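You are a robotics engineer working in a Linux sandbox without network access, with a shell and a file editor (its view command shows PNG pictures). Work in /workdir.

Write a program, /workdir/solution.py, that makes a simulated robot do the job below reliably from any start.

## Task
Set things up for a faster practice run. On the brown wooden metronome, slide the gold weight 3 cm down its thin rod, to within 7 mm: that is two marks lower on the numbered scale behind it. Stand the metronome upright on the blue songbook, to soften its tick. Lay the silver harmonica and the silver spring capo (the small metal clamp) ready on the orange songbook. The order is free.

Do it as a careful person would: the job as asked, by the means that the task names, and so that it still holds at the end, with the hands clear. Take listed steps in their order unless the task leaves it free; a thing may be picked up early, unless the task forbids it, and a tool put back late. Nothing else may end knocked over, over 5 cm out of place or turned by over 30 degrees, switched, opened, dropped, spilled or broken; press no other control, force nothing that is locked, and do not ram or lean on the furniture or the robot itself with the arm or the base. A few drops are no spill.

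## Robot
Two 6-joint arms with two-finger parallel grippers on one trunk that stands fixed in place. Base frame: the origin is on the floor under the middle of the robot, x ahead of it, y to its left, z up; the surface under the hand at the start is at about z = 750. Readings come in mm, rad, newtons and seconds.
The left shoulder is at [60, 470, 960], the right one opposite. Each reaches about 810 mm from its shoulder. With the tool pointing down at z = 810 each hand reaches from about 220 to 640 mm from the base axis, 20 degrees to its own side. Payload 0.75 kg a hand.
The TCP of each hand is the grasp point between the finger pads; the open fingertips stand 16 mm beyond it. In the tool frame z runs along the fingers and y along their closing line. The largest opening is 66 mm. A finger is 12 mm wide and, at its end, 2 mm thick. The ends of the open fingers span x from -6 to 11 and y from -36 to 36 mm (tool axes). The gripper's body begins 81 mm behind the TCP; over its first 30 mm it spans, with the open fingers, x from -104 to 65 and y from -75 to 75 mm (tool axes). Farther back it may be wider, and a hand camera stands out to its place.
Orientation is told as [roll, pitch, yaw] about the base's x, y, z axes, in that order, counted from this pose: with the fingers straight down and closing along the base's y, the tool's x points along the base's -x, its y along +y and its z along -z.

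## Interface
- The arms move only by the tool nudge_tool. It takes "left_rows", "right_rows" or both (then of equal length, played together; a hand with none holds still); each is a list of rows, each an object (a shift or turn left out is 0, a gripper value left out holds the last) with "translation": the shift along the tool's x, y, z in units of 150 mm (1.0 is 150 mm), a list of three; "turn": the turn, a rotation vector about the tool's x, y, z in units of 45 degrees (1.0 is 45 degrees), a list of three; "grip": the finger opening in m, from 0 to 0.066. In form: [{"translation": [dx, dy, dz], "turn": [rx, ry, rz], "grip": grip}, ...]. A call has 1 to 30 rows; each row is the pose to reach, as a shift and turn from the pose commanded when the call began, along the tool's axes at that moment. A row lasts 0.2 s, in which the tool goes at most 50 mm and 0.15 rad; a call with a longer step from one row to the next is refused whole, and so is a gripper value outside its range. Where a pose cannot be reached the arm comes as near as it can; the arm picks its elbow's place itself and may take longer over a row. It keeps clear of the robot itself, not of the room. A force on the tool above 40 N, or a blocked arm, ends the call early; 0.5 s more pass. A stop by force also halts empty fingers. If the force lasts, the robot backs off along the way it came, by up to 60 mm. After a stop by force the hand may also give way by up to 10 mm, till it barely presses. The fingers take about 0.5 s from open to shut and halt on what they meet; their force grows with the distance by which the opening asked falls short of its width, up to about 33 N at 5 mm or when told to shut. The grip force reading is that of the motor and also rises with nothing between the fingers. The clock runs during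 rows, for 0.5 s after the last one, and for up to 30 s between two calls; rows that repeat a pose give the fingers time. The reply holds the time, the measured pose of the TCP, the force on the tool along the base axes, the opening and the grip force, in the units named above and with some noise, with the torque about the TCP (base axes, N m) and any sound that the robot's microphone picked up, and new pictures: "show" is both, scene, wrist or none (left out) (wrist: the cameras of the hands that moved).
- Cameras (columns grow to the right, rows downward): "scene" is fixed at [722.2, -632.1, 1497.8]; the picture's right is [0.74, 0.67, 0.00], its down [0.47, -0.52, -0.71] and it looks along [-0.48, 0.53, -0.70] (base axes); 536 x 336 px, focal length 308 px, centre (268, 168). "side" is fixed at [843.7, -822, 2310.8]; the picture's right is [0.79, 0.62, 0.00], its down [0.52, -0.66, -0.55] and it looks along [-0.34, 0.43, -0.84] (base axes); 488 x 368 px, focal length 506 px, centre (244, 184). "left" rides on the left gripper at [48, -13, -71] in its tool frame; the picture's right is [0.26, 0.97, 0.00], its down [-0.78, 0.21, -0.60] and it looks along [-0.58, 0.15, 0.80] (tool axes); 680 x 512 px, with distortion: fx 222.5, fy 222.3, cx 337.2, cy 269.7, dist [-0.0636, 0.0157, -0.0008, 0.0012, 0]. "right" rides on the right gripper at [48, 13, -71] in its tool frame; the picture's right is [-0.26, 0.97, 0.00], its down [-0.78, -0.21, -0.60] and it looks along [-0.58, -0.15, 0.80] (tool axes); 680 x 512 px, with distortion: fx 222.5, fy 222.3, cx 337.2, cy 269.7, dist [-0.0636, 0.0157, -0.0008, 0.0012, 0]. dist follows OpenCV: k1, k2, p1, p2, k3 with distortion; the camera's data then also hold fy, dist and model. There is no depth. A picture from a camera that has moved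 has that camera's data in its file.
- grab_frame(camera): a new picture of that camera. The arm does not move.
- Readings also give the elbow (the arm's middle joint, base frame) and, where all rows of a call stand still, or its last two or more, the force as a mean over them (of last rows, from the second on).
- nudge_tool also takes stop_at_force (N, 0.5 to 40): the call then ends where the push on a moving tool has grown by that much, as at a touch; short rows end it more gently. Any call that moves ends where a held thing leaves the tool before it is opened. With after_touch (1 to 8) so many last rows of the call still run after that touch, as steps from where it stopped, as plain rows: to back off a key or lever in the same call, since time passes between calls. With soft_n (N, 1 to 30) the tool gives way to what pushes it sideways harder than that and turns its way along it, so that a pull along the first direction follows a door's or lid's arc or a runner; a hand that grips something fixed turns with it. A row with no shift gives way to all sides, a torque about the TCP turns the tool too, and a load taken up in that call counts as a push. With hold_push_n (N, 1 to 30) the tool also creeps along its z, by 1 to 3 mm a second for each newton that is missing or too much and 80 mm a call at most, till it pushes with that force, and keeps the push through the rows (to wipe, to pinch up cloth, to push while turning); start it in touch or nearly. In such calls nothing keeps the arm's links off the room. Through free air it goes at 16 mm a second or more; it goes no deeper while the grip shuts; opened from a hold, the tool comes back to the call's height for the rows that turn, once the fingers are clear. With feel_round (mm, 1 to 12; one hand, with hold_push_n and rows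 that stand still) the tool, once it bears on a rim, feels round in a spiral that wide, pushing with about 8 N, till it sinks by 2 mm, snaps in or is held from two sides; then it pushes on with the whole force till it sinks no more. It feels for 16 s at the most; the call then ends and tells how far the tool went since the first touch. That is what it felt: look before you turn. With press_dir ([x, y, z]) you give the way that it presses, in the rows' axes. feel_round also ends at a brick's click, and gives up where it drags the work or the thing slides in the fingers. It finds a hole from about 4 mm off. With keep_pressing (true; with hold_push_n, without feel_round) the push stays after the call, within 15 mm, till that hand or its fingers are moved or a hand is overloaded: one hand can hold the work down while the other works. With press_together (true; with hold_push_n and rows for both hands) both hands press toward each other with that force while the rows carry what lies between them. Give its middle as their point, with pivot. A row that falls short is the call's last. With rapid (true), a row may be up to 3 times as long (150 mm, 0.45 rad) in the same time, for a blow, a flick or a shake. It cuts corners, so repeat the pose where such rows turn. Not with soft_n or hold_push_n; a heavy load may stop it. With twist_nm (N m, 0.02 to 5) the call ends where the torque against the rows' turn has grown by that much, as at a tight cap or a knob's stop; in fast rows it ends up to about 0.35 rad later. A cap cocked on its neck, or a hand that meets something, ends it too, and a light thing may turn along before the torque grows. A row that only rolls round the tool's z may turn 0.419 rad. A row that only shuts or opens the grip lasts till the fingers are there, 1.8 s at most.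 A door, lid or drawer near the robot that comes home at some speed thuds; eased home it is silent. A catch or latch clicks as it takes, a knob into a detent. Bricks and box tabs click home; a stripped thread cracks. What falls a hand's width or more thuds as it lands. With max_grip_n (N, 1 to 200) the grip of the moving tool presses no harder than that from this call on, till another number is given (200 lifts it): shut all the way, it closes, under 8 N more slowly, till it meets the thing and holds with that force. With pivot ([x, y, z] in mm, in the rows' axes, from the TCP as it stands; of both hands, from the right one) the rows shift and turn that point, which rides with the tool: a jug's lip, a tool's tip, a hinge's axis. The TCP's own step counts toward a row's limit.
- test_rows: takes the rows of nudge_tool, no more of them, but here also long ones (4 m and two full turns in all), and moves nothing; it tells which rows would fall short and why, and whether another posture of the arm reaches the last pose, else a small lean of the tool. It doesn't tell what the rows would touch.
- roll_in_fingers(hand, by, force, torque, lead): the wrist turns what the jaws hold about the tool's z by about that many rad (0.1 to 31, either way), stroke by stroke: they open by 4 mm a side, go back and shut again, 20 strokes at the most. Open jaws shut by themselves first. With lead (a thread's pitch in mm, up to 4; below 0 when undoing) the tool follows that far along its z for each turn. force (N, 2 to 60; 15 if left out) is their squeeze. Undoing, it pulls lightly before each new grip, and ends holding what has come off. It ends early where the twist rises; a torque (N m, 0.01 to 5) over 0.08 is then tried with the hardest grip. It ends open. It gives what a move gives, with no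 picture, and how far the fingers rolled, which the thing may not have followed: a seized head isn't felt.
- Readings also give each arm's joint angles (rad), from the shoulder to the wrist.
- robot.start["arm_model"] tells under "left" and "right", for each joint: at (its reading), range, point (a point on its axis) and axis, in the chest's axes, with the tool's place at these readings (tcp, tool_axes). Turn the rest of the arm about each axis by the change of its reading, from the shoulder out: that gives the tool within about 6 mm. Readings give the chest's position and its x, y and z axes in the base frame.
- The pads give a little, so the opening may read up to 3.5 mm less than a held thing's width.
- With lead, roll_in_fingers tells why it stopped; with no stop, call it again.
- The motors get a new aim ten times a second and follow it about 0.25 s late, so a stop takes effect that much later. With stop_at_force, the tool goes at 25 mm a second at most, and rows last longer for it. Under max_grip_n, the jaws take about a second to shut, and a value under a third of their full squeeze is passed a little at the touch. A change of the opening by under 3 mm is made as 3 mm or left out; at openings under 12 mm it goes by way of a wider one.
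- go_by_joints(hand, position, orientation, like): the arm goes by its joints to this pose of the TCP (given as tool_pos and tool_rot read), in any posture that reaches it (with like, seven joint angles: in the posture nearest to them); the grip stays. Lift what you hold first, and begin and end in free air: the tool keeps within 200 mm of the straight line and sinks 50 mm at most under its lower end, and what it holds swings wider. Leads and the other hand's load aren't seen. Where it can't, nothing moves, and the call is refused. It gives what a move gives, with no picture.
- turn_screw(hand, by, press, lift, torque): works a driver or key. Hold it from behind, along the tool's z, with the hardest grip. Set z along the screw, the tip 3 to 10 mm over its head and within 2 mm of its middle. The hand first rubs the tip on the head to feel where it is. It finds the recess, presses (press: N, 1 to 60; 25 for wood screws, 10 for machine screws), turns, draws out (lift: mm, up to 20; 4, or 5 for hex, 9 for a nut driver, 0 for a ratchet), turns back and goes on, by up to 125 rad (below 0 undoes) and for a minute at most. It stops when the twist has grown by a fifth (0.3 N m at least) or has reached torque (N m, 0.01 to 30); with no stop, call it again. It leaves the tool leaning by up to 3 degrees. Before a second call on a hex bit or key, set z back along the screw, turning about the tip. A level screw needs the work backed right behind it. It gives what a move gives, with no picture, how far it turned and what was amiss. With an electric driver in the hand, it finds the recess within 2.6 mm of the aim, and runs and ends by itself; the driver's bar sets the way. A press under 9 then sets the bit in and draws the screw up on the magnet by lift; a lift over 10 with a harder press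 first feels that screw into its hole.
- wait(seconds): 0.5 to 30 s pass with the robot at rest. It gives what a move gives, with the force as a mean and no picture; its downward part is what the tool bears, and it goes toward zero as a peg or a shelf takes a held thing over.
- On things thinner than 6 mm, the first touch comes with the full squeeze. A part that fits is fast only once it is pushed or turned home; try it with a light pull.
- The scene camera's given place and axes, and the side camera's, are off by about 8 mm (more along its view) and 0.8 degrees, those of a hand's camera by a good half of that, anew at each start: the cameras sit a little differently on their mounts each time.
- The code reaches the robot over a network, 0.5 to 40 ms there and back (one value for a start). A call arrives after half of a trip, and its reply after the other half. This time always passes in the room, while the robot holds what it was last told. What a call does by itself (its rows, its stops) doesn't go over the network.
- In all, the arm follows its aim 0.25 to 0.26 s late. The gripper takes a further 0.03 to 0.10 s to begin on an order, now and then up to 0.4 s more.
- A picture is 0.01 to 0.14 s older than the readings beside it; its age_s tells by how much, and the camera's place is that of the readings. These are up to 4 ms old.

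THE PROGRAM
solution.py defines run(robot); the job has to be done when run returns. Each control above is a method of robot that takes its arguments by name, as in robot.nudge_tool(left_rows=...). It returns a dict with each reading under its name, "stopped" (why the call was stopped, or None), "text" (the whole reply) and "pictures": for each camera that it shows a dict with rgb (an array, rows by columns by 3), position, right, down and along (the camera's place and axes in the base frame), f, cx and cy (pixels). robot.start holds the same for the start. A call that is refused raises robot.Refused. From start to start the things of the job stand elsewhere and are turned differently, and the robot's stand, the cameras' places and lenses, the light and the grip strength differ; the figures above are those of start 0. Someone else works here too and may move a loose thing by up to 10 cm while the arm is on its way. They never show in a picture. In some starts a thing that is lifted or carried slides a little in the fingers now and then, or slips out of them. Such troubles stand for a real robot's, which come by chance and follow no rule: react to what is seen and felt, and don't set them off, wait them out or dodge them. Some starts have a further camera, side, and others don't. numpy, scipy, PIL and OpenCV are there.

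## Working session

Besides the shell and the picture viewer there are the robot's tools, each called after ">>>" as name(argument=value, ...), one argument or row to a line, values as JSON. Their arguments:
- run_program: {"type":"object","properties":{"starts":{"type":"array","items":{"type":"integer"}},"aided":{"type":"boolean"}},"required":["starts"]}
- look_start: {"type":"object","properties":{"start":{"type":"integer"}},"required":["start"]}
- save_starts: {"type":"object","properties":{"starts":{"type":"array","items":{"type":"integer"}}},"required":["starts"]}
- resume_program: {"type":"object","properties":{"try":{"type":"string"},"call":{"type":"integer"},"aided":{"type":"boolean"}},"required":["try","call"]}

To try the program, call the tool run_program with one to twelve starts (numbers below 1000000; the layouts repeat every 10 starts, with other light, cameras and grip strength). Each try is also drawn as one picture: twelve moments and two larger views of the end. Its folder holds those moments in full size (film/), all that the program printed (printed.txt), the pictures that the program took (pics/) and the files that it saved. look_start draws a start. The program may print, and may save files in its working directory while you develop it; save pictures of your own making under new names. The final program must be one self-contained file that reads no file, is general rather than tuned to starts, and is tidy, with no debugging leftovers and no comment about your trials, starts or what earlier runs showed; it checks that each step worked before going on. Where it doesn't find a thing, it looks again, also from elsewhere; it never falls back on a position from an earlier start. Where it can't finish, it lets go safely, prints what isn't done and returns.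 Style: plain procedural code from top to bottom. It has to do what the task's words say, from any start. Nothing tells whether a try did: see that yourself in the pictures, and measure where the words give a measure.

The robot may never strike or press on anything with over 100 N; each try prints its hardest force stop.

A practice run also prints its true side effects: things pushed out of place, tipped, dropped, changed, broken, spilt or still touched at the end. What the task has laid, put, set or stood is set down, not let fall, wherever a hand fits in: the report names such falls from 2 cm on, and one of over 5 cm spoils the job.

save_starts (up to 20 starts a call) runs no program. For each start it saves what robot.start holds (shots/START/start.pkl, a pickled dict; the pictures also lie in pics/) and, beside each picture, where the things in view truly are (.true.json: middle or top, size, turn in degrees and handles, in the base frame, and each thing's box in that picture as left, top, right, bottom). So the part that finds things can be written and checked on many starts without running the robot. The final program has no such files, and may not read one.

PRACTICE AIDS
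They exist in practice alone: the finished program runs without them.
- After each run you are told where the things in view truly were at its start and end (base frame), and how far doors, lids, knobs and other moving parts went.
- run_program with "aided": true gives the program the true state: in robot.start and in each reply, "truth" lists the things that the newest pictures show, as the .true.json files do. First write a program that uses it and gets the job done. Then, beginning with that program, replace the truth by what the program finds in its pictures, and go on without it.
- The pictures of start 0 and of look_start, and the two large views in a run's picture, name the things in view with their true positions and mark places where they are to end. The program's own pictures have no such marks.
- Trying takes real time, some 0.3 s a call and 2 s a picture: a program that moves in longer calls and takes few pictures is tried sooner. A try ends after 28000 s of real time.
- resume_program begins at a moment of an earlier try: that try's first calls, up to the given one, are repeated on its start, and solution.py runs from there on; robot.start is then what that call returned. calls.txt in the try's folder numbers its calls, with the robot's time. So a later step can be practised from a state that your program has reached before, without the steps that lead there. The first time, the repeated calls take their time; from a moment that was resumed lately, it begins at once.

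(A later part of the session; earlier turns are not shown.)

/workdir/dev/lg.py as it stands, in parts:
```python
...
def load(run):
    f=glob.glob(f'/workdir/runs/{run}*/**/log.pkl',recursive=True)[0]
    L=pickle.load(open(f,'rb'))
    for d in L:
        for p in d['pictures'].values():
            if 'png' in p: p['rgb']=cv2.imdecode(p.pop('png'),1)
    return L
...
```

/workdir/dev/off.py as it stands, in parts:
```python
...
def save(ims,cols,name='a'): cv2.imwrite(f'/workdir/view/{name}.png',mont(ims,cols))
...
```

View /tmp/m16585.png

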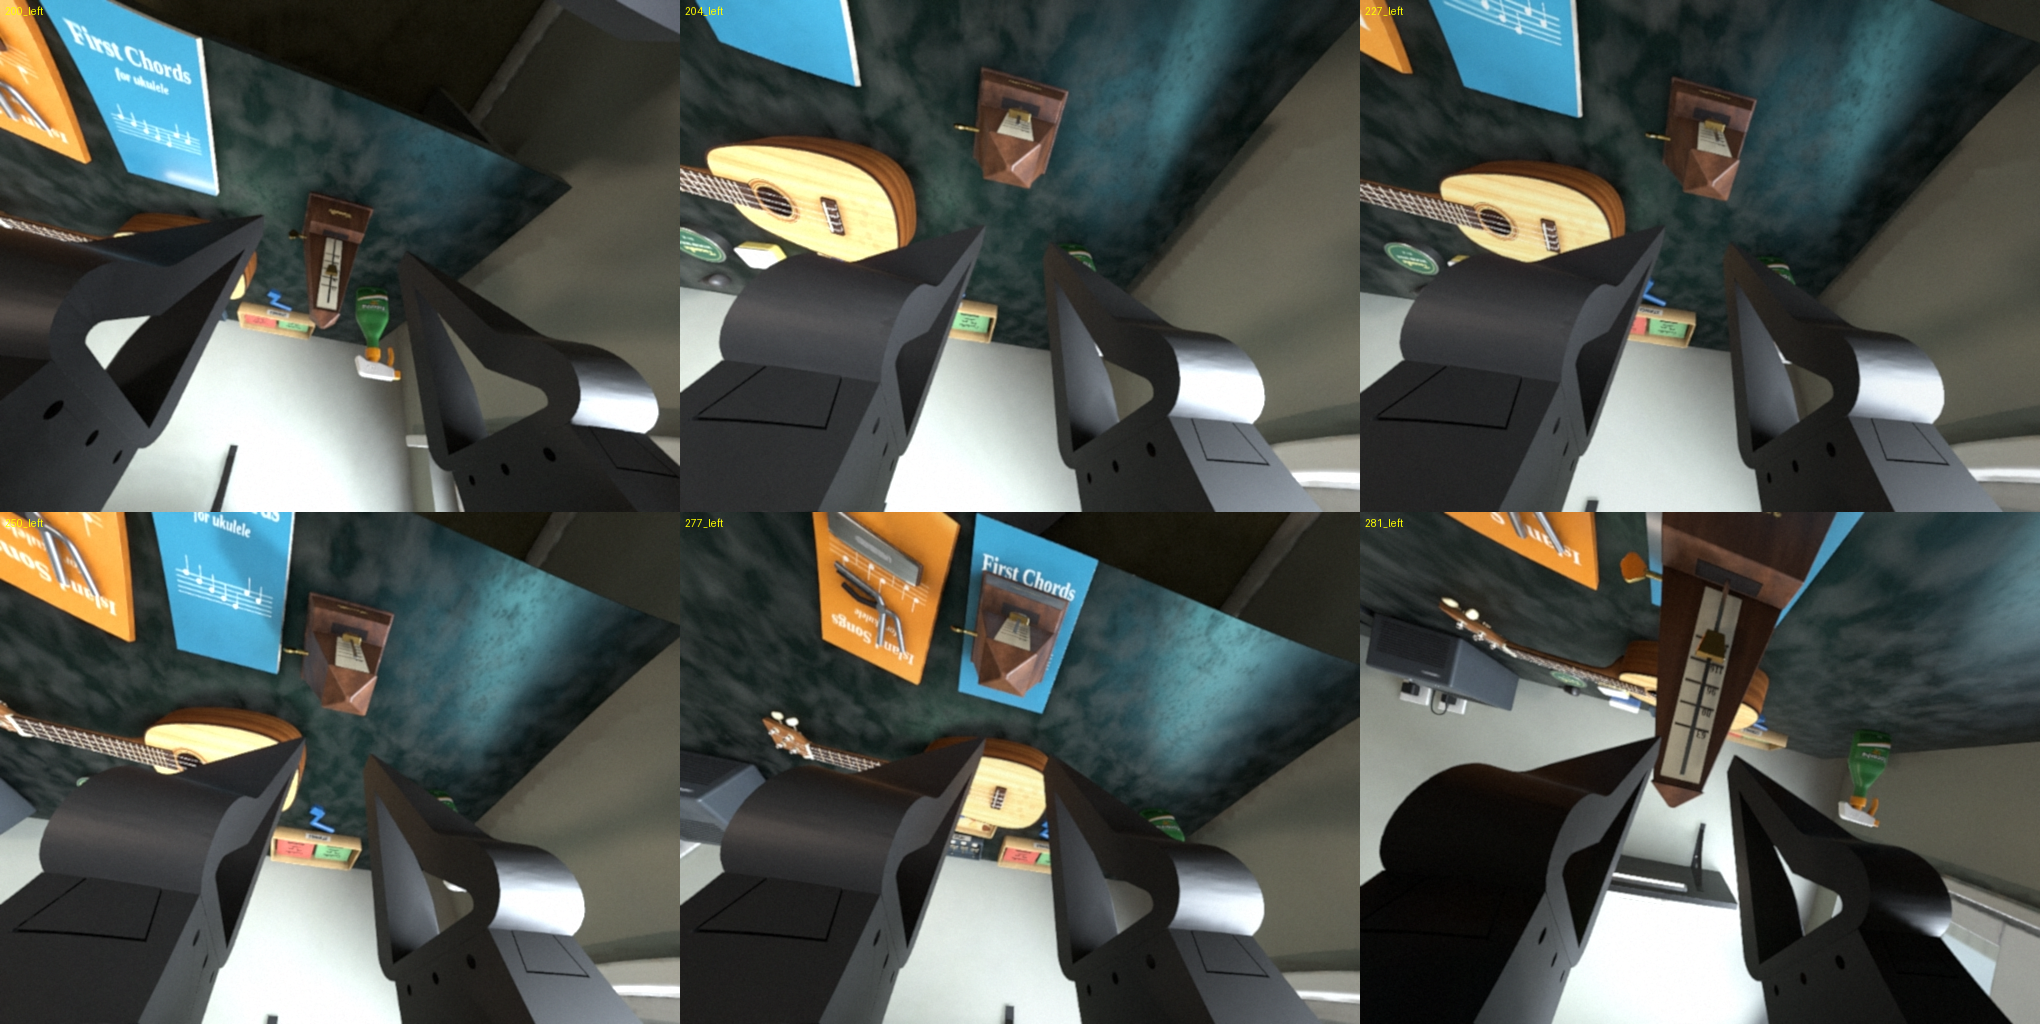

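```bash
cd /workdir/runs/017_start19818/pics; python3 - <<'EOF'
from PIL import Image, ImageDraw
names=['080_right','092_right','106_right','116_right','131_right','144_right','159_right','170_right','189_right']
W=Image.new('RGB',(3*600,3*360))
for i,n in enumerate(names):
    im=Image.open(n+'.png').convert('RGB').crop((40,20,640,380)); ImageDraw.Draw(im).text((5,5),n,fill='yellow'); W.paste(im,((i%3)*600,(i//3)*360))
W.save('/tmp/m19818.png')
EOF
sed -n 66,160p ../calls.txt | cut -d' ' -f1,2 | tr '\n' ';'; cat /workdir/dev/mk.sh; ls /workdir/dev; cat /workdir/dev/an.py
```

```text
66 145.9;67 146.6;68 148.1;69 149.0;70 149.9;71 150.8;72 151.5;73 153.0;74 154.3;75 156.7;76 158.2;77 159.9;78 161.7;79 166.0;80 166.7;81 169.3;82 170.1;83 174.1;84 174.8;85 179.7;86 182.4;87 183.1;88 185.3;89 186.0;90 187.5;91 188.4;92 189.2;93 190.6;94 191.9;95 193.7;96 195.0;97 196.3;98 198.0;99 199.7;100 202.5;101 203.2;102 206.0;103 206.7;104 210.7;105 211.4;106 218.1;107 220.8;108 221.5;109 223.8;110 224.7;111 225.6;112 226.5;113 227.2;114 228.7;115 229.6;116 230.3;117 232.0;118 233.3;119 235.1;120 236.4;121 237.8;122 239.5;123 241.2;124 245.7;125 246.7;126 247.4;127 250.2;128 250.9;129 254.8;130 255.6;131 260.1;132 262.9;133 263.6;134 265.8;135 266.6;136 268.0;137 268.9;138 269.8;139 270.7;140 271.4;141 273.1;142 274.4;143 276.0;144 277.7;145 279.4;146 281.1;147 282.4;148 283.8;149 285.9;150 287.6;151 289.5;152 293.3;153 294.0;154 296.8;155 297.5;156 300.6;157 301.3;158 306.4;159 309.8;160 310.5;cd /workdir/dev
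cat p1_arm.py p2_shapes.py p3_see.py p4_job.py > final.py
if [ "$1" = final ]; then cp final.py ../solution.py; else cat final.py rec.py hooks.py $1 > ../solution.py; fi
python3 -m pyflakes final.py 2>/dev/null; python3 -c "import ast;ast.parse(open('/workdir/solution.py').read())"
P.pkl
ag.pkl
an.py
ba.py
base.py
cal1.pkl
cal1.py
cal2.py
cal3.py
cals.pkl
cals1.pkl
cals2.pkl
cams.py
drop.py
drop2.py
ed.py
final.py
final_0b83.py
fing.py
fitm.py
fr1.py
hooks.py
kin.py
l.txt
lg.py
lint.py
mg.py
mk.sh
mont.py
o1.txt
o2.txt
off.py
old
p1_arm.py
p2_shapes.py
p3_see.py
p4_job.py
r.txt
rec.py
res_008_start0.pkl
res_009_start5.pkl
summ.py
t1.py
t10.py
t11.py
t12.py
t13.py
t14.py
t15.py
t16.py
t17.py
t18.py
t19.py
t2.py
t20.py
t21.py
t22.py
t23.py
t24.py
t25.py
t26.py
t27.py
t28.py
t29.py
t3.py
t30.py
t31.py
t32.py
t4.py
t5.py
t6.py
t7.py
t8.py
t9.py
v1
v2
vis0.py
x1.py
import pickle,glob,sys,re,numpy as np
def one(p):
    L=pickle.load(open(p+'/log.pkl','rb')); D=open(p+'/dev.txt').read().split('\n'); out=[]
    ev=[]
    for k,l in enumerate(D):
        m=re.match(r' *\[(\d+)\] (\w+) (.*?) -> (\S*)',l)
        if l.startswith('STOP'): ev.append('STOP'+l[5:8]+('slip' if 'left the tool' in l else ' '+l[8:110]))
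        elif m and m[4] in('False','None') and m[2] in('track','find','glide','swing','pinch','find_weight','take','carry','calibrate','plan_carry'):
            ev.append('%s:%s %s'%(m[1],m[2],m[3][:5])+(D[k+1].split('->')[-1].strip() if m[2]=='track' else ''))
    H={}
    for d in L:
        if d['tag'].startswith('move_held') and 'truth' in d:
            n=d['tag'].split()[1]; h='left' if n=='metronome' else 'right'
            t=[t for t in d['truth'] if t['name'].endswith(n)]
            if t: H.setdefault(n,[]).append((t[0]['foot_top_z'][0]-750,t[0].get('tilt',0),d[h+'_wrist_force'][2]))
    for n,h in H.items():
        h=np.array(h); out.append('%s h%d..%d end%d tilt%d F%d'%(n[:3],h[1:-3,0].min() if len(h)>4 else -1,h[:,0].max(),h[-1,0]-12,h[:,1].max(),h[-1,2]))
    F=[round(d[('left' if 'metronome' in d['tag'] else 'right')+'_wrist_force'][2]) for d in L if d['tag'].startswith('take') and d['args'].get('touch') is None and d['args'].get('max_grip_n')]
    W=['%s/%d'%(m[1],float(m[2])) for l in D for m in [re.search(r'set_grip 0 -> (\d+\.\d)\d* ([\d.]+)',l)] if m]
    ag=[float(re.search(r'\(([-\d.]+)',D[k+1])[1]) for k,l in enumerate(D) if re.match(r' *\[\d+\] track .* -> ok',l)]
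    print(p.split('/')[-1],len(L),open(p+'/printed.txt').read().strip()[-60:],'|',' ; '.join(out),'| grips',*W,'Fz',F,'minedge',min(ag or [0]),'|',*ev)
for a in sys.argv[1:]:
    for p in sorted(glob.glob('/workdir/runs/%s*'%a),key=lambda p:(p[:17],len(p),p)): one(p)
```

View /tmp/m19818.png

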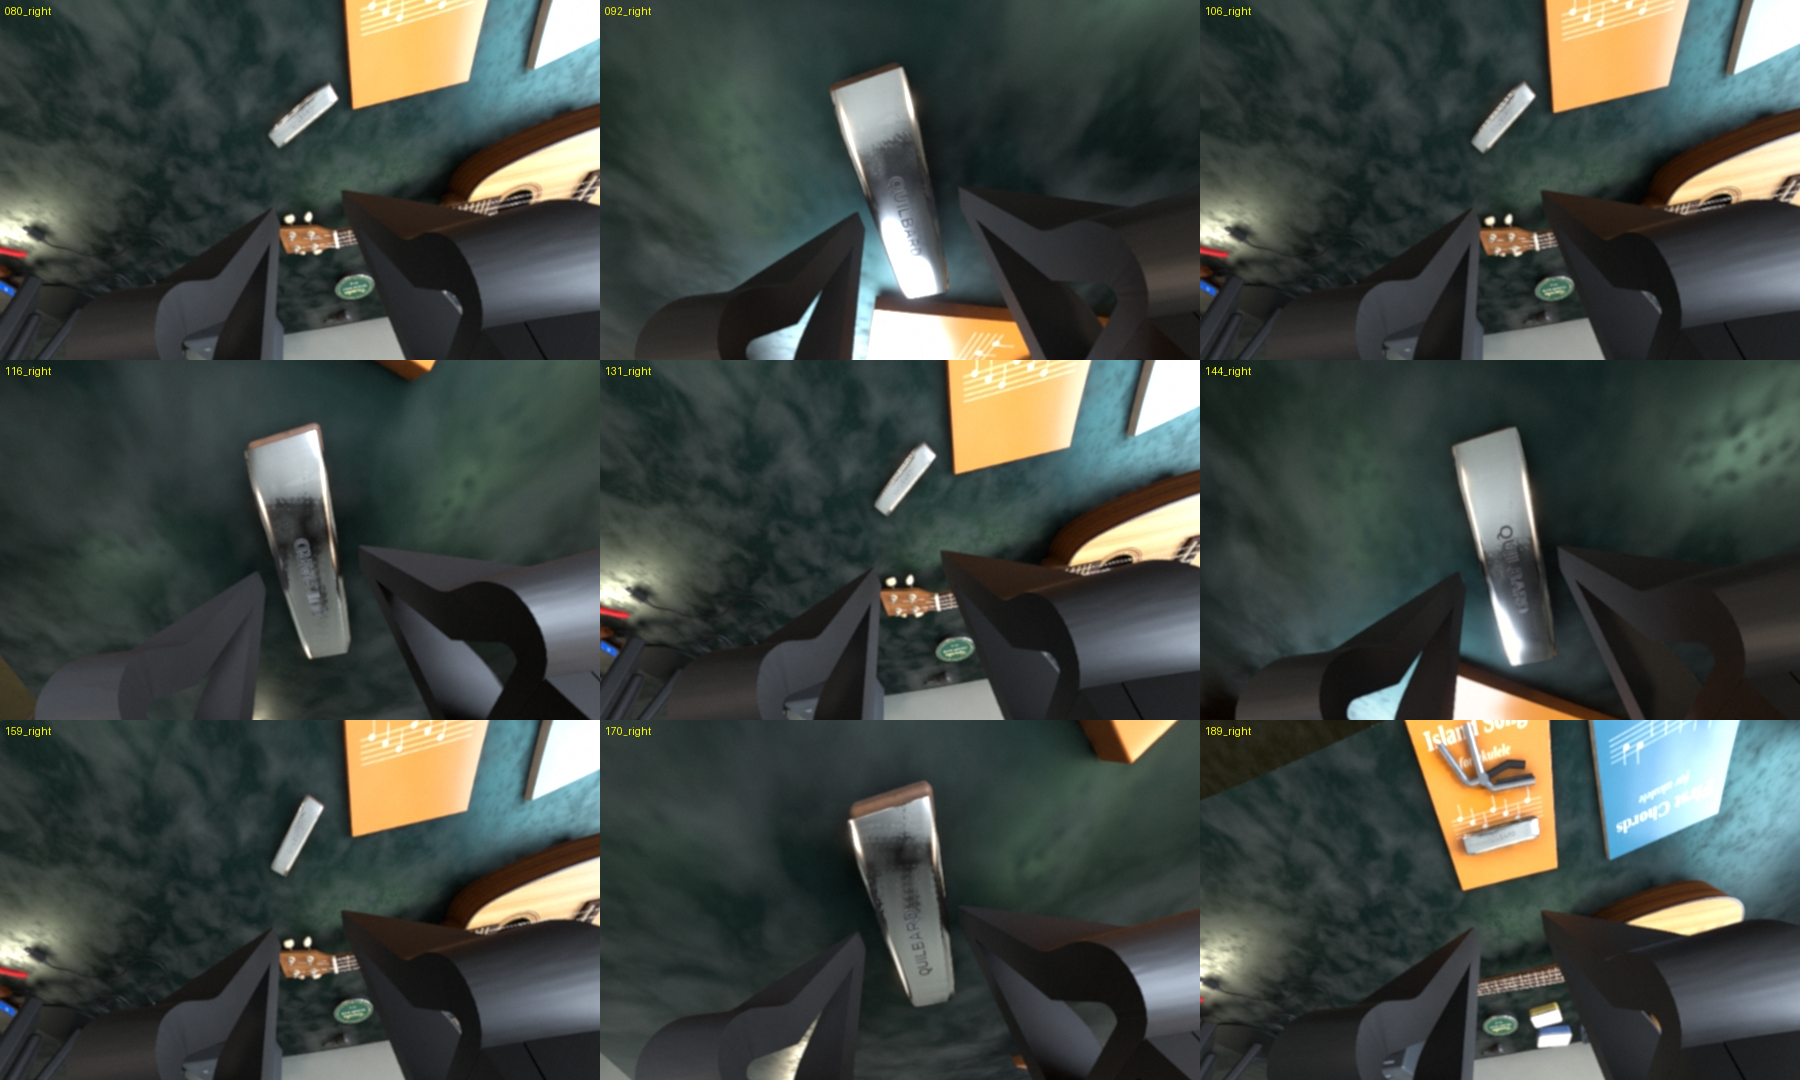

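```bash
cd /workdir; cp solution.py dev/v3_final.py; cat > solution.py <<'EOF'
def run(robot):
    s = robot.start
    print(s["stopped"] if "stopped" in s else None)
    print({k: v for k, v in s.items() if "grip" in k or "tool_pos" in k or k == "time"})
    print([l for l in s.get("text", "").split("\n") if not l.startswith(("left_", "right_", "chest"))][:8])
EOF
```

```text
(no output)
```

>>> resume_program(
  try="017_start19818",
  call=76,
)

```text
start 19818: the program ran to its end; ended at 158 s after 0 calls; force stops 0; side effects: none; picture: runs/018_start19818/film.png
truly, at the start (base frame, mm): harmonica middle [445.0, -248.0, 760.0], turned 112.0 degrees; songbook middle [351.0, -100.0, 756.0], turned 88.0 degrees; metronome weight middle [326.0, 367.0, 893.0], slid to -0.0 (shut -45.0, open 15.0); metronome middle [355.0, 366.0, 861.0], turned -91.0 degrees; songbook middle [352.0, 108.0, 756.0], turned -80.0 degrees; ukulele capo middle [321.0, -281.0, 755.0], turned -78.0 degrees; metronome winding key middle [362.0, 296.0, 800.0], turned to 0.0 degrees (shut 0.0, open 2880.0); metronome pendulum middle [326.0, 367.0, 779.0], turned to -0.0 degrees (shut -32.0, open 32.0); spruce ukulele a string middle [623.0, -47.0, 816.0], slid to 0.0 (shut 0.0, open 3.0); spruce ukulele e string middle [634.0, -47.0, 816.0], slid to 0.0 (shut 0.0, open 3.0); spruce ukulele c string middle [645.0, -47.0, 816.0], slid to 0.0 (shut 0.0, open 3.0); spruce ukulele g string middle [656.0, -47.0, 816.0], slid to 0.0 (shut 0.0, open 3.0); capo lever middle [334.0, -307.0, 755.0], turned to 0.0 degrees (shut 0.0, open -24.0); spruce ukulele middle [640.0, -39.0, 787.0], turned 180.0 degrees; spruce ukulele a string tuning peg middle [598.0, -277.0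, 774.0], turned to 0.0 degrees (shut 0.0, open 360.0)
truly, at the end (base frame, mm): harmonica middle [444.0, -249.0, 760.0], turned 121.0 degrees; songbook middle [351.0, -100.0, 756.0], turned 88.0 degrees; metronome weight middle [326.0, 367.0, 893.0], slid to -0.0 (shut -45.0, open 15.0); metronome middle [355.0, 366.0, 861.0], turned -91.0 degrees; songbook middle [352.0, 108.0, 756.0], turned -80.0 degrees; ukulele capo middle [314.0, -81.0, 767.0], turned -96.0 degrees; spruce ukulele a string tuning peg middle [598.0, -277.0, 774.0], turned to 0.0 degrees (shut 0.0, open 360.0); capo lever middle [318.0, -109.0, 767.0], turned to 0.0 degrees (shut 0.0, open -24.0); spruce ukulele g string tuning peg middle [682.0, -277.0, 774.0], turned to -0.0 degrees (shut 0.0, open 360.0); spruce ukulele a string middle [623.0, -47.0, 816.0], slid to 0.0 (shut 0.0, open 3.0); spruce ukulele e string middle [634.0, -47.0, 816.0], slid to 0.0 (shut 0.0, open 3.0); spruce ukulele c string middle [645.0, -47.0, 816.0], slid to 0.0 (shut 0.0, open 3.0); spruce ukulele g string middle [656.0, -47.0, 816.0], slid to 0.0 (shut 0.0, open 3.0); metronome pendulum middle [326.0, 367.0, 779.0], turned to -0.0 degrees (shut -32.0, open 32.0); metronome winding key middle [362.0, 296.0, 800.0], turned to 0.0 degrees (shut 0.0, open 2880.0); spruce ukulele middle [640.0, -39.0, 787.0], turned 180.0 degrees
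truly, parts that move: metronome weight slides from -45 (shut) to 15 (open) mm: -0 at the start, -0 to -0 on the way, -0 at the end; metronome winding key turns from 0 (shut) to 2880 (open) degrees: 0 at the start, 0 to 0 on the way, 0 at the end; metronome pendulum turns from -32 (shut) to 32 (open) degrees: -0 at the start, -0 to -0 on the way, -0 at the end; spruce ukulele a string slides from 0 (shut) to 3 (open) mm: 0 at the start, 0 to 0 on the way, 0 at the end; spruce ukulele e string slides from 0 (shut) to 3 (open) mm: 0 at the start, 0 to 0 on the way, 0 at the end; spruce ukulele c string slides from 0 (shut) to 3 (open) mm: 0 at the start, 0 to 0 on the way, 0 at the end; spruce ukulele g string slides from 0 (shut) to 3 (open) mm: 0 at the start, 0 to 0 on the way, 0 at the end; capo lever turns from 0 (shut) to -24 (open) degrees: 0 at the start, 0 to 0 on the way, 0 at the end
None
{'time': 158.2, 'left_tool_pos': [298.0, 451.3, 1062.0], 'left_grip_width': 65.9, 'left_gripper_force': 0.1, 'right_tool_pos': [440.5, -243.4, 801.4], 'right_grip_width': 45.1, 'right_gripper_force': 0.0}
['time: 158.2', "right joints allow a turn about the tool's z of: [4.363, -1.571]"]
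```

>>> resume_program(
  try="017_start19818",
  call=75,
)

```text
start 19818: the program ran to its end; ended at 157 s after 0 calls; force stops 0; side effects: none; picture: runs/019_start19818/film.png
truly, at the start (base frame, mm): harmonica middle [445.0, -248.0, 760.0], turned 112.0 degrees; songbook middle [351.0, -100.0, 756.0], turned 88.0 degrees; metronome weight middle [326.0, 367.0, 893.0], slid to -0.0 (shut -45.0, open 15.0); metronome middle [355.0, 366.0, 861.0], turned -91.0 degrees; songbook middle [352.0, 108.0, 756.0], turned -80.0 degrees; ukulele capo middle [321.0, -281.0, 755.0], turned -78.0 degrees; metronome winding key middle [362.0, 296.0, 800.0], turned to 0.0 degrees (shut 0.0, open 2880.0); metronome pendulum middle [326.0, 367.0, 779.0], turned to -0.0 degrees (shut -32.0, open 32.0); spruce ukulele a string middle [623.0, -47.0, 816.0], slid to 0.0 (shut 0.0, open 3.0); spruce ukulele e string middle [634.0, -47.0, 816.0], slid to 0.0 (shut 0.0, open 3.0); spruce ukulele c string middle [645.0, -47.0, 816.0], slid to 0.0 (shut 0.0, open 3.0); spruce ukulele g string middle [656.0, -47.0, 816.0], slid to 0.0 (shut 0.0, open 3.0); capo lever middle [334.0, -307.0, 755.0], turned to 0.0 degrees (shut 0.0, open -24.0); spruce ukulele middle [640.0, -39.0, 787.0], turned 180.0 degrees; spruce ukulele a string tuning peg middle [598.0, -277.0, 774.0], turned to 0.0 degrees (shut 0.0, open 360.0)
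truly, at the end (base frame, mm): harmonica middle [444.0, -249.0, 760.0], turned 121.0 degrees; songbook middle [351.0, -100.0, 756.0], turned 88.0 degrees; metronome weight middle [326.0, 367.0, 893.0], slid to -0.0 (shut -45.0, open 15.0); metronome middle [355.0, 366.0, 861.0], turned -91.0 degrees; songbook middle [352.0, 108.0, 756.0], turned -80.0 degrees; ukulele capo middle [314.0, -81.0, 767.0], turned -96.0 degrees; spruce ukulele a string tuning peg middle [598.0, -277.0, 774.0], turned to 0.0 degrees (shut 0.0, open 360.0); capo lever middle [318.0, -109.0, 767.0], turned to 0.0 degrees (shut 0.0, open -24.0); spruce ukulele g string tuning peg middle [682.0, -277.0, 774.0], turned to -0.0 degrees (shut 0.0, open 360.0); spruce ukulele a string middle [623.0, -47.0, 816.0], slid to 0.0 (shut 0.0, open 3.0); spruce ukulele e string middle [634.0, -47.0, 816.0], slid to 0.0 (shut 0.0, open 3.0); spruce ukulele c string middle [645.0, -47.0, 816.0], slid to 0.0 (shut 0.0, open 3.0); spruce ukulele g string middle [656.0, -47.0, 816.0], slid to 0.0 (shut 0.0, open 3.0); metronome pendulum middle [326.0, 367.0, 779.0], turned to -0.0 degrees (shut -32.0, open 32.0); metronome winding key middle [362.0, 296.0, 800.0], turned to 0.0 degrees (shut 0.0, open 2880.0); spruce ukulele middle [640.0, -39.0, 787.0], turned 180.0 degrees
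truly, parts that move: metronome weight slides from -45 (shut) to 15 (open) mm: -0 at the start, -0 to -0 on the way, -0 at the end; metronome winding key turns from 0 (shut) to 2880 (open) degrees: 0 at the start, 0 to 0 on the way, 0 at the end; metronome pendulum turns from -32 (shut) to 32 (open) degrees: -0 at the start, -0 to -0 on the way, -0 at the end; spruce ukulele a string slides from 0 (shut) to 3 (open) mm: 0 at the start, 0 to 0 on the way, 0 at the end; spruce ukulele e string slides from 0 (shut) to 3 (open) mm: 0 at the start, 0 to 0 on the way, 0 at the end; spruce ukulele c string slides from 0 (shut) to 3 (open) mm: 0 at the start, 0 to 0 on the way, 0 at the end; spruce ukulele g string slides from 0 (shut) to 3 (open) mm: 0 at the start, 0 to 0 on the way, 0 at the end; capo lever turns from 0 (shut) to -24 (open) degrees: 0 at the start, 0 to 0 on the way, 0 at the end
stopped in row 6 (right hand): the held thing left the tool; the commanded pose is now the measured one
{'time': 156.7, 'left_tool_pos': [298.0, 451.3, 1062.0], 'left_grip_width': 65.9, 'left_gripper_force': 0.1, 'right_tool_pos': [440.9, -243.2, 801.2], 'right_grip_width': 0.0, 'right_gripper_force': 25.9}
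['time: 156.7', "right joints allow a turn about the tool's z of: [4.363, -1.571]", 'stopped in row 6 (right hand): the held thing left the tool; the commanded pose is now the measured one']
```

```bash
cd /workdir/dev; sh mk.sh final; cmp ../solution.py v3_final.py && cmp ../solution.py ../runs/017_start11030/solution.py && echo restored
cat > ev.py <<'EOF'
"""From the camera places of a clean run: final approaches (with the place of the look before and after)."""
import sys, glob, json, os
for a in sys.argv[1:]:
  for d in sorted(glob.glob('/workdir/runs/%s*' % a)):
    P=[]
    for f in sorted(glob.glob(d+'/pics/*.json')):
        if 'true' in f or os.path.basename(f).startswith('000'): continue
        j=json.load(open(f)); P.append((os.path.basename(f)[:5], j['position'], j['along']))
    out=[]; k=0
    while k<len(P):
        n,p,al=P[k]
        if n[4]=='r' and p[2]<960:
            s=k
            while k<len(P) and P[k][0][4]=='r' and P[k][1][2]<960: k+=1
            out.append('R%s x%d@(%d,%d)'%(P[k-1][0][:3],k-s,*P[k-1][1][:2])); continue
        if n[4]=='l' and p[2]<1035:
            s=k
            while k<len(P) and P[k][0][4]=='l' and P[k][1][2]<1035: k+=1
            out.append(('M' if k-s==1 and p[2]>990 else 'W')+'%s x%d@(%d,%d)'%(P[k-1][0][:3],k-s,*P[k-1][1][:2])); continue
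        k+=1
    print(d.split('/')[-1], ' '.join(out))
EOF
python3 ev.py 017
```

```text
restored
017_start11030 R051 x3@(300,-374) R089 x3@(512,-370) M166 x1@(304,313) W214 x5@(388,212)
017_start12141 R051 x3@(377,-417) R084 x3@(500,-297) M155 x1@(412,260) W197 x5@(288,58)
017_start13252 R048 x2@(370,-238) R073 x3@(580,-237) R109 x3@(454,-367) M184 x1@(436,371) W229 x5@(455,285)
017_start14363 R057 x3@(263,-418) R089 x3@(382,-429) M165 x1@(291,270) W212 x5@(371,202)
017_start15474 R056 x3@(267,-363) R086 x2@(404,-334) R106 x3@(582,-278) M184 x1@(404,279) W220 x5@(160,69)
017_start16585 R057 x3@(369,-255) R088 x3@(403,-356) R121 x3@(322,-195) R148 x3@(383,5) M215 x1@(464,395) M235 x1@(429,355) M259 x1@(497,301) W281 x1@(247,110)
017_start17696 R056 x3@(279,-420) R086 x2@(478,-369) R109 x3@(532,-219) M178 x1@(414,267) W224 x5@(254,30)
017_start18707 R053 x3@(373,-229) R085 x3@(322,-392) M155 x1@(408,313) W197 x5@(255,8)
017_start19818 R059 x3@(340,-232) R092 x3@(446,-293) R116 x3@(426,-203) R144 x3@(447,-274) R170 x3@(396,-203) M240 x1@(312,360) W278 x5@(198,81)
017_start20929 R051 x3@(348,-307) R087 x3@(409,-283) R113 x3@(425,-314) R141 x3@(363,-222) M208 x1@(332,326) W246 x5@(401,222)
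```

```bash
cd /workdir/dev; cat > cm.py <<'EOF'
import sys, glob, os
d='/workdir/runs/'+sys.argv[1]
T=[float(l.split()[1]) for l in open(d+'/calls.txt')]
pics=[os.path.basename(f)[:5] for f in sorted(glob.glob(d+'/pics/*.png')) if not os.path.basename(f).startswith('000')]
looks=[k+1 for k in range(1,len(T)) if T[k]-T[k-1]<0.85]
print(len(pics),len(looks))
lo,hi=int(sys.argv[2]),int(sys.argv[3])
print(' '.join('%d:%.1f'%(k+1,T[k]-T[k-1]) for k in range(lo,hi)))
if len(pics)==len(looks): print(dict((p,c) for p,c in zip(pics,looks) if lo<=c<=hi))
EOF
python3 cm.py 017_start16585 165 240; cat rec.py | head -60
```

```text
75 76
166:0.7 167:4.2 168:0.7 169:5.5 170:1.1 171:0.7 172:1.5 173:0.7 174:2.3 175:0.9 176:0.9 177:0.9 178:0.7 179:1.4 180:1.3 181:1.7 182:0.9 183:2.1 184:1.5 185:1.7 186:2.3 187:0.7 188:4.3 189:0.8 190:6.4 191:1.4 192:0.7 193:1.5 194:0.9 195:0.7 196:2.3 197:0.7 198:1.6 199:1.3 200:1.7 201:1.0 202:1.7 203:1.8 204:1.3 205:1.6 206:1.3 207:1.7 208:1.8 209:0.7 210:3.1 211:0.8 212:9.2 213:2.1 214:0.9 215:0.7 216:1.5 217:0.7 218:2.3 219:0.7 220:1.6 221:1.8 222:2.2 223:0.9 224:0.7 225:1.7 226:1.7 227:1.3 228:1.3 229:1.5 230:1.3 231:1.7 232:4.6 233:2.5 234:0.7 235:2.8 236:0.7 237:7.5 238:2.9 239:0.7 240:2.0


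# ---------------------------------------------------------------- recording (development only)
import pickle
LOG=[]
TAG=['']
class Rec:
    def __init__(s,robot):
        s.r=robot; s.Refused=robot.Refused; s.start=s.note(robot.start,'start',{})
    def note(s,r,call,k):
        d={a:b for a,b in r.items() if a!='pictures'}; d['tag']=TAG[0]; d['call']=call
        d['args']={a:(b if 'rows' not in a else [b[0],b[-1],len(b)]) for a,b in k.items()}
        d['pictures']={}
        for c,p in (r.get('pictures') or {}).items():
            p=dict(p); p['png']=cv2.imencode('.png',p.pop('rgb'))[1]; d['pictures'][c]=p
        LOG.append(d); return r
    def __getattr__(s,n):
        return lambda **k: s.note(getattr(s.r,n)(**k),n,k)
def dump(): pickle.dump(LOG,open('log.pkl','wb'))
def truth_of(r):
    T={}
    for t in r['truth']:
        n={'ukulele capo':'capo'}.get(t['name'],t['name'])
        if n=='songbook': n='blue book' if t['centre'][1]>-20 else 'orange book'
        if 'yaw' in t and 'ukulele' not in n and 'spray' not in n: T[n]=np.r_[t['centre'][:2],t['foot_top_z'][0]+2*(n=='capo'),np.radians(t['yaw']),0,0]
    if 'capo' in T: T['capo'][:3]=to_base(T['capo'],[22.8,15.3,0])
    return T
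```

```bash
cd /workdir; cat > solution.py <<'EOF'
def run(robot):
    s = robot.start
    print(s.get("stopped"), {k: v for k, v in s.items() if "left_grip" in k or "left_tool_pos" in k})
EOF
```

```text
(no output)
```

>>> resume_program(
  try="017_start16585",
  call=183,
)

```text
start 16585: the program ran to its end; ended at 381 s after 0 calls; force stops 0; side effects: none; picture: runs/020_start16585/film.png
truly, at the start (base frame, mm): harmonica middle [448.0, -348.0, 760.0], turned -160.0 degrees; songbook middle [390.0, -76.0, 756.0], turned -105.0 degrees; metronome middle [506.0, 409.0, 861.0], turned -88.0 degrees; songbook middle [406.0, 114.0, 756.0], turned 90.0 degrees; ukulele capo middle [417.0, -249.0, 755.0], turned 37.0 degrees; capo lever middle [435.0, -228.0, 755.0], turned to 0.0 degrees (shut 0.0, open -24.0); metronome winding key middle [517.0, 339.0, 800.0], turned to 0.0 degrees (shut 0.0, open 2880.0); spruce ukulele a string middle [673.0, -47.0, 816.0], slid to 0.0 (shut 0.0, open 3.0); spruce ukulele e string middle [684.0, -47.0, 816.0], slid to 0.0 (shut 0.0, open 3.0); spruce ukulele c string middle [695.0, -47.0, 816.0], slid to 0.0 (shut 0.0, open 3.0); spruce ukulele g string middle [706.0, -47.0, 816.0], slid to 0.0 (shut 0.0, open 3.0); spruce ukulele middle [690.0, -39.0, 787.0], turned 180.0 degrees; spruce ukulele a string tuning peg middle [648.0, -277.0, 774.0], turned to 0.0 degrees (shut 0.0, open 360.0)
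truly, at the end (base frame, mm): harmonica middle [358.0, -69.0, 772.0], turned -105.0 degrees; songbook middle [398.0, -79.0, 756.0], turned -104.0 degrees; metronome middle [489.0, 370.0, 861.0], turned -87.0 degrees; songbook middle [406.0, 114.0, 756.0], turned 90.0 degrees; ukulele capo middle [424.0, -103.0, 767.0], turned 68.0 degrees; metronome winding key middle [500.0, 300.0, 800.0], turned to 0.0 degrees (shut 0.0, open 2880.0); instrument cleaner spray middle [700.0, 580.0, 862.0], turned -78.0 degrees; spruce ukulele middle [690.0, -39.0, 787.0], turned 180.0 degrees; peg winder middle [848.0, 337.0, 757.0], turned -20.0 degrees
truly, parts that move: capo lever turns from 0 (shut) to -24 (open) degrees: 0 at the start, 0 to 0 on the way, 0 at the end; metronome winding key turns from 0 (shut) to 2880 (open) degrees: 0 at the start, 0 to 0 on the way, 0 at the end; spruce ukulele a string slides from 0 (shut) to 3 (open) mm: 0 at the start, 0 to 0 on the way, 0 at the end; spruce ukulele e string slides from 0 (shut) to 3 (open) mm: 0 at the start, 0 to 0 on the way, 0 at the end; spruce ukulele c string slides from 0 (shut) to 3 (open) mm: 0 at the start, 0 to 0 on the way, 0 at the end; spruce ukulele g string slides from 0 (shut) to 3 (open) mm: 0 at the start, 0 to 0 on the way, 0 at the end; spruce ukulele a string tuning peg turns from 0 (shut) to 360 (open) degrees: 0 at the start, 0 to 0 on the way, 0 at the end; spruce ukulele e string tuning peg turns from 0 (shut) to 360 (open) degrees: 0 at the start, 0 to 0 on the way, 0 at the end
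stopped in row 6 (left hand): the held thing left the tool; the commanded pose is now the measured one {'left_tool_pos': [477.4, 351.6, 990.7], 'left_grip_width': 0.0, 'left_gripper_force': 25.9}
```

>>> resume_program(
  try="017_start16585",
  call=206,
)

```text
start 16585: the program ran to its end; ended at 420 s after 0 calls; force stops 0; side effects: metronome is still touched; picture: runs/021_start16585/film.png
truly, at the start (base frame, mm): harmonica middle [448.0, -348.0, 760.0], turned -160.0 degrees; songbook middle [390.0, -76.0, 756.0], turned -105.0 degrees; metronome middle [506.0, 409.0, 861.0], turned -88.0 degrees; songbook middle [406.0, 114.0, 756.0], turned 90.0 degrees; ukulele capo middle [417.0, -249.0, 755.0], turned 37.0 degrees; capo lever middle [435.0, -228.0, 755.0], turned to 0.0 degrees (shut 0.0, open -24.0); metronome winding key middle [517.0, 339.0, 800.0], turned to 0.0 degrees (shut 0.0, open 2880.0); spruce ukulele a string middle [673.0, -47.0, 816.0], slid to 0.0 (shut 0.0, open 3.0); spruce ukulele e string middle [684.0, -47.0, 816.0], slid to 0.0 (shut 0.0, open 3.0); spruce ukulele c string middle [695.0, -47.0, 816.0], slid to 0.0 (shut 0.0, open 3.0); spruce ukulele g string middle [706.0, -47.0, 816.0], slid to 0.0 (shut 0.0, open 3.0); spruce ukulele middle [690.0, -39.0, 787.0], turned 180.0 degrees; spruce ukulele a string tuning peg middle [648.0, -277.0, 774.0], turned to 0.0 degrees (shut 0.0, open 360.0)
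truly, at the end (base frame, mm): harmonica middle [358.0, -69.0, 772.0], turned -105.0 degrees; songbook middle [398.0, -79.0, 756.0], turned -104.0 degrees; metronome weight middle [415.0, 238.0, 880.0], slid to -20.7 (shut -45.0, open 15.0); metronome middle [445.0, 245.0, 868.0], turned -90.0 degrees; songbook middle [406.0, 114.0, 756.0], turned 90.0 degrees; ukulele capo middle [424.0, -103.0, 767.0], turned 68.0 degrees; metronome winding key middle [453.0, 169.0, 814.0], turned to 0.0 degrees (shut 0.0, open 2880.0); metronome pendulum middle [416.0, 239.0, 787.0], turned to 5.2 degrees (shut -32.0, open 32.0); spruce ukulele middle [690.0, -39.0, 787.0], turned 180.0 degrees; capo lever middle [429.0, -75.0, 767.0], turned to 0.0 degrees (shut 0.0, open -24.0); spruce ukulele a string middle [673.0, -47.0, 816.0], slid to 0.0 (shut 0.0, open 3.0); spruce ukulele e string middle [684.0, -47.0, 816.0], slid to 0.0 (shut 0.0, open 3.0); spruce ukulele c string middle [695.0, -47.0, 816.0], slid to 0.0 (shut 0.0, open 3.0); spruce ukulele g string middle [706.0, -47.0, 816.0], slid to 0.0 (shut 0.0, open 3.0); instrument cleaner spray middle [700.0, 580.0, 862.0], turned -78.0 degrees
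truly, parts that move: capo lever turns from 0 (shut) to -24 (open) degrees: 0 at the start, 0 to 0 on the way, 0 at the end; metronome winding key turns from 0 (shut) to 2880 (open) degrees: 0 at the start, 0 to 0 on the way, 0 at the end; spruce ukulele a string slides from 0 (shut) to 3 (open) mm: 0 at the start, 0 to 0 on the way, 0 at the end; spruce ukulele e string slides from 0 (shut) to 3 (open) mm: 0 at the start, 0 to 0 on the way, 0 at the end; spruce ukulele c string slides from 0 (shut) to 3 (open) mm: 0 at the start, 0 to 0 on the way, 0 at the end; spruce ukulele g string slides from 0 (shut) to 3 (open) mm: 0 at the start, 0 to 0 on the way, 0 at the end; spruce ukulele a string tuning peg turns from 0 (shut) to 360 (open) degrees: 0 at the start, 0 to 0 on the way, 0 at the end; metronome weight slides from -45 (shut) to 15 (open) mm: -17 at the start, -20.7 to -17 on the way, -20.7 at the end
None {'left_tool_pos': [433.5, 243.3, 974.1], 'left_grip_width': 66.0, 'left_gripper_force': 0.1}
```

```bash
cd /workdir/dev; sh mk.sh final; cmp ../solution.py v3_final.py && echo restored
```

```text
restored
```

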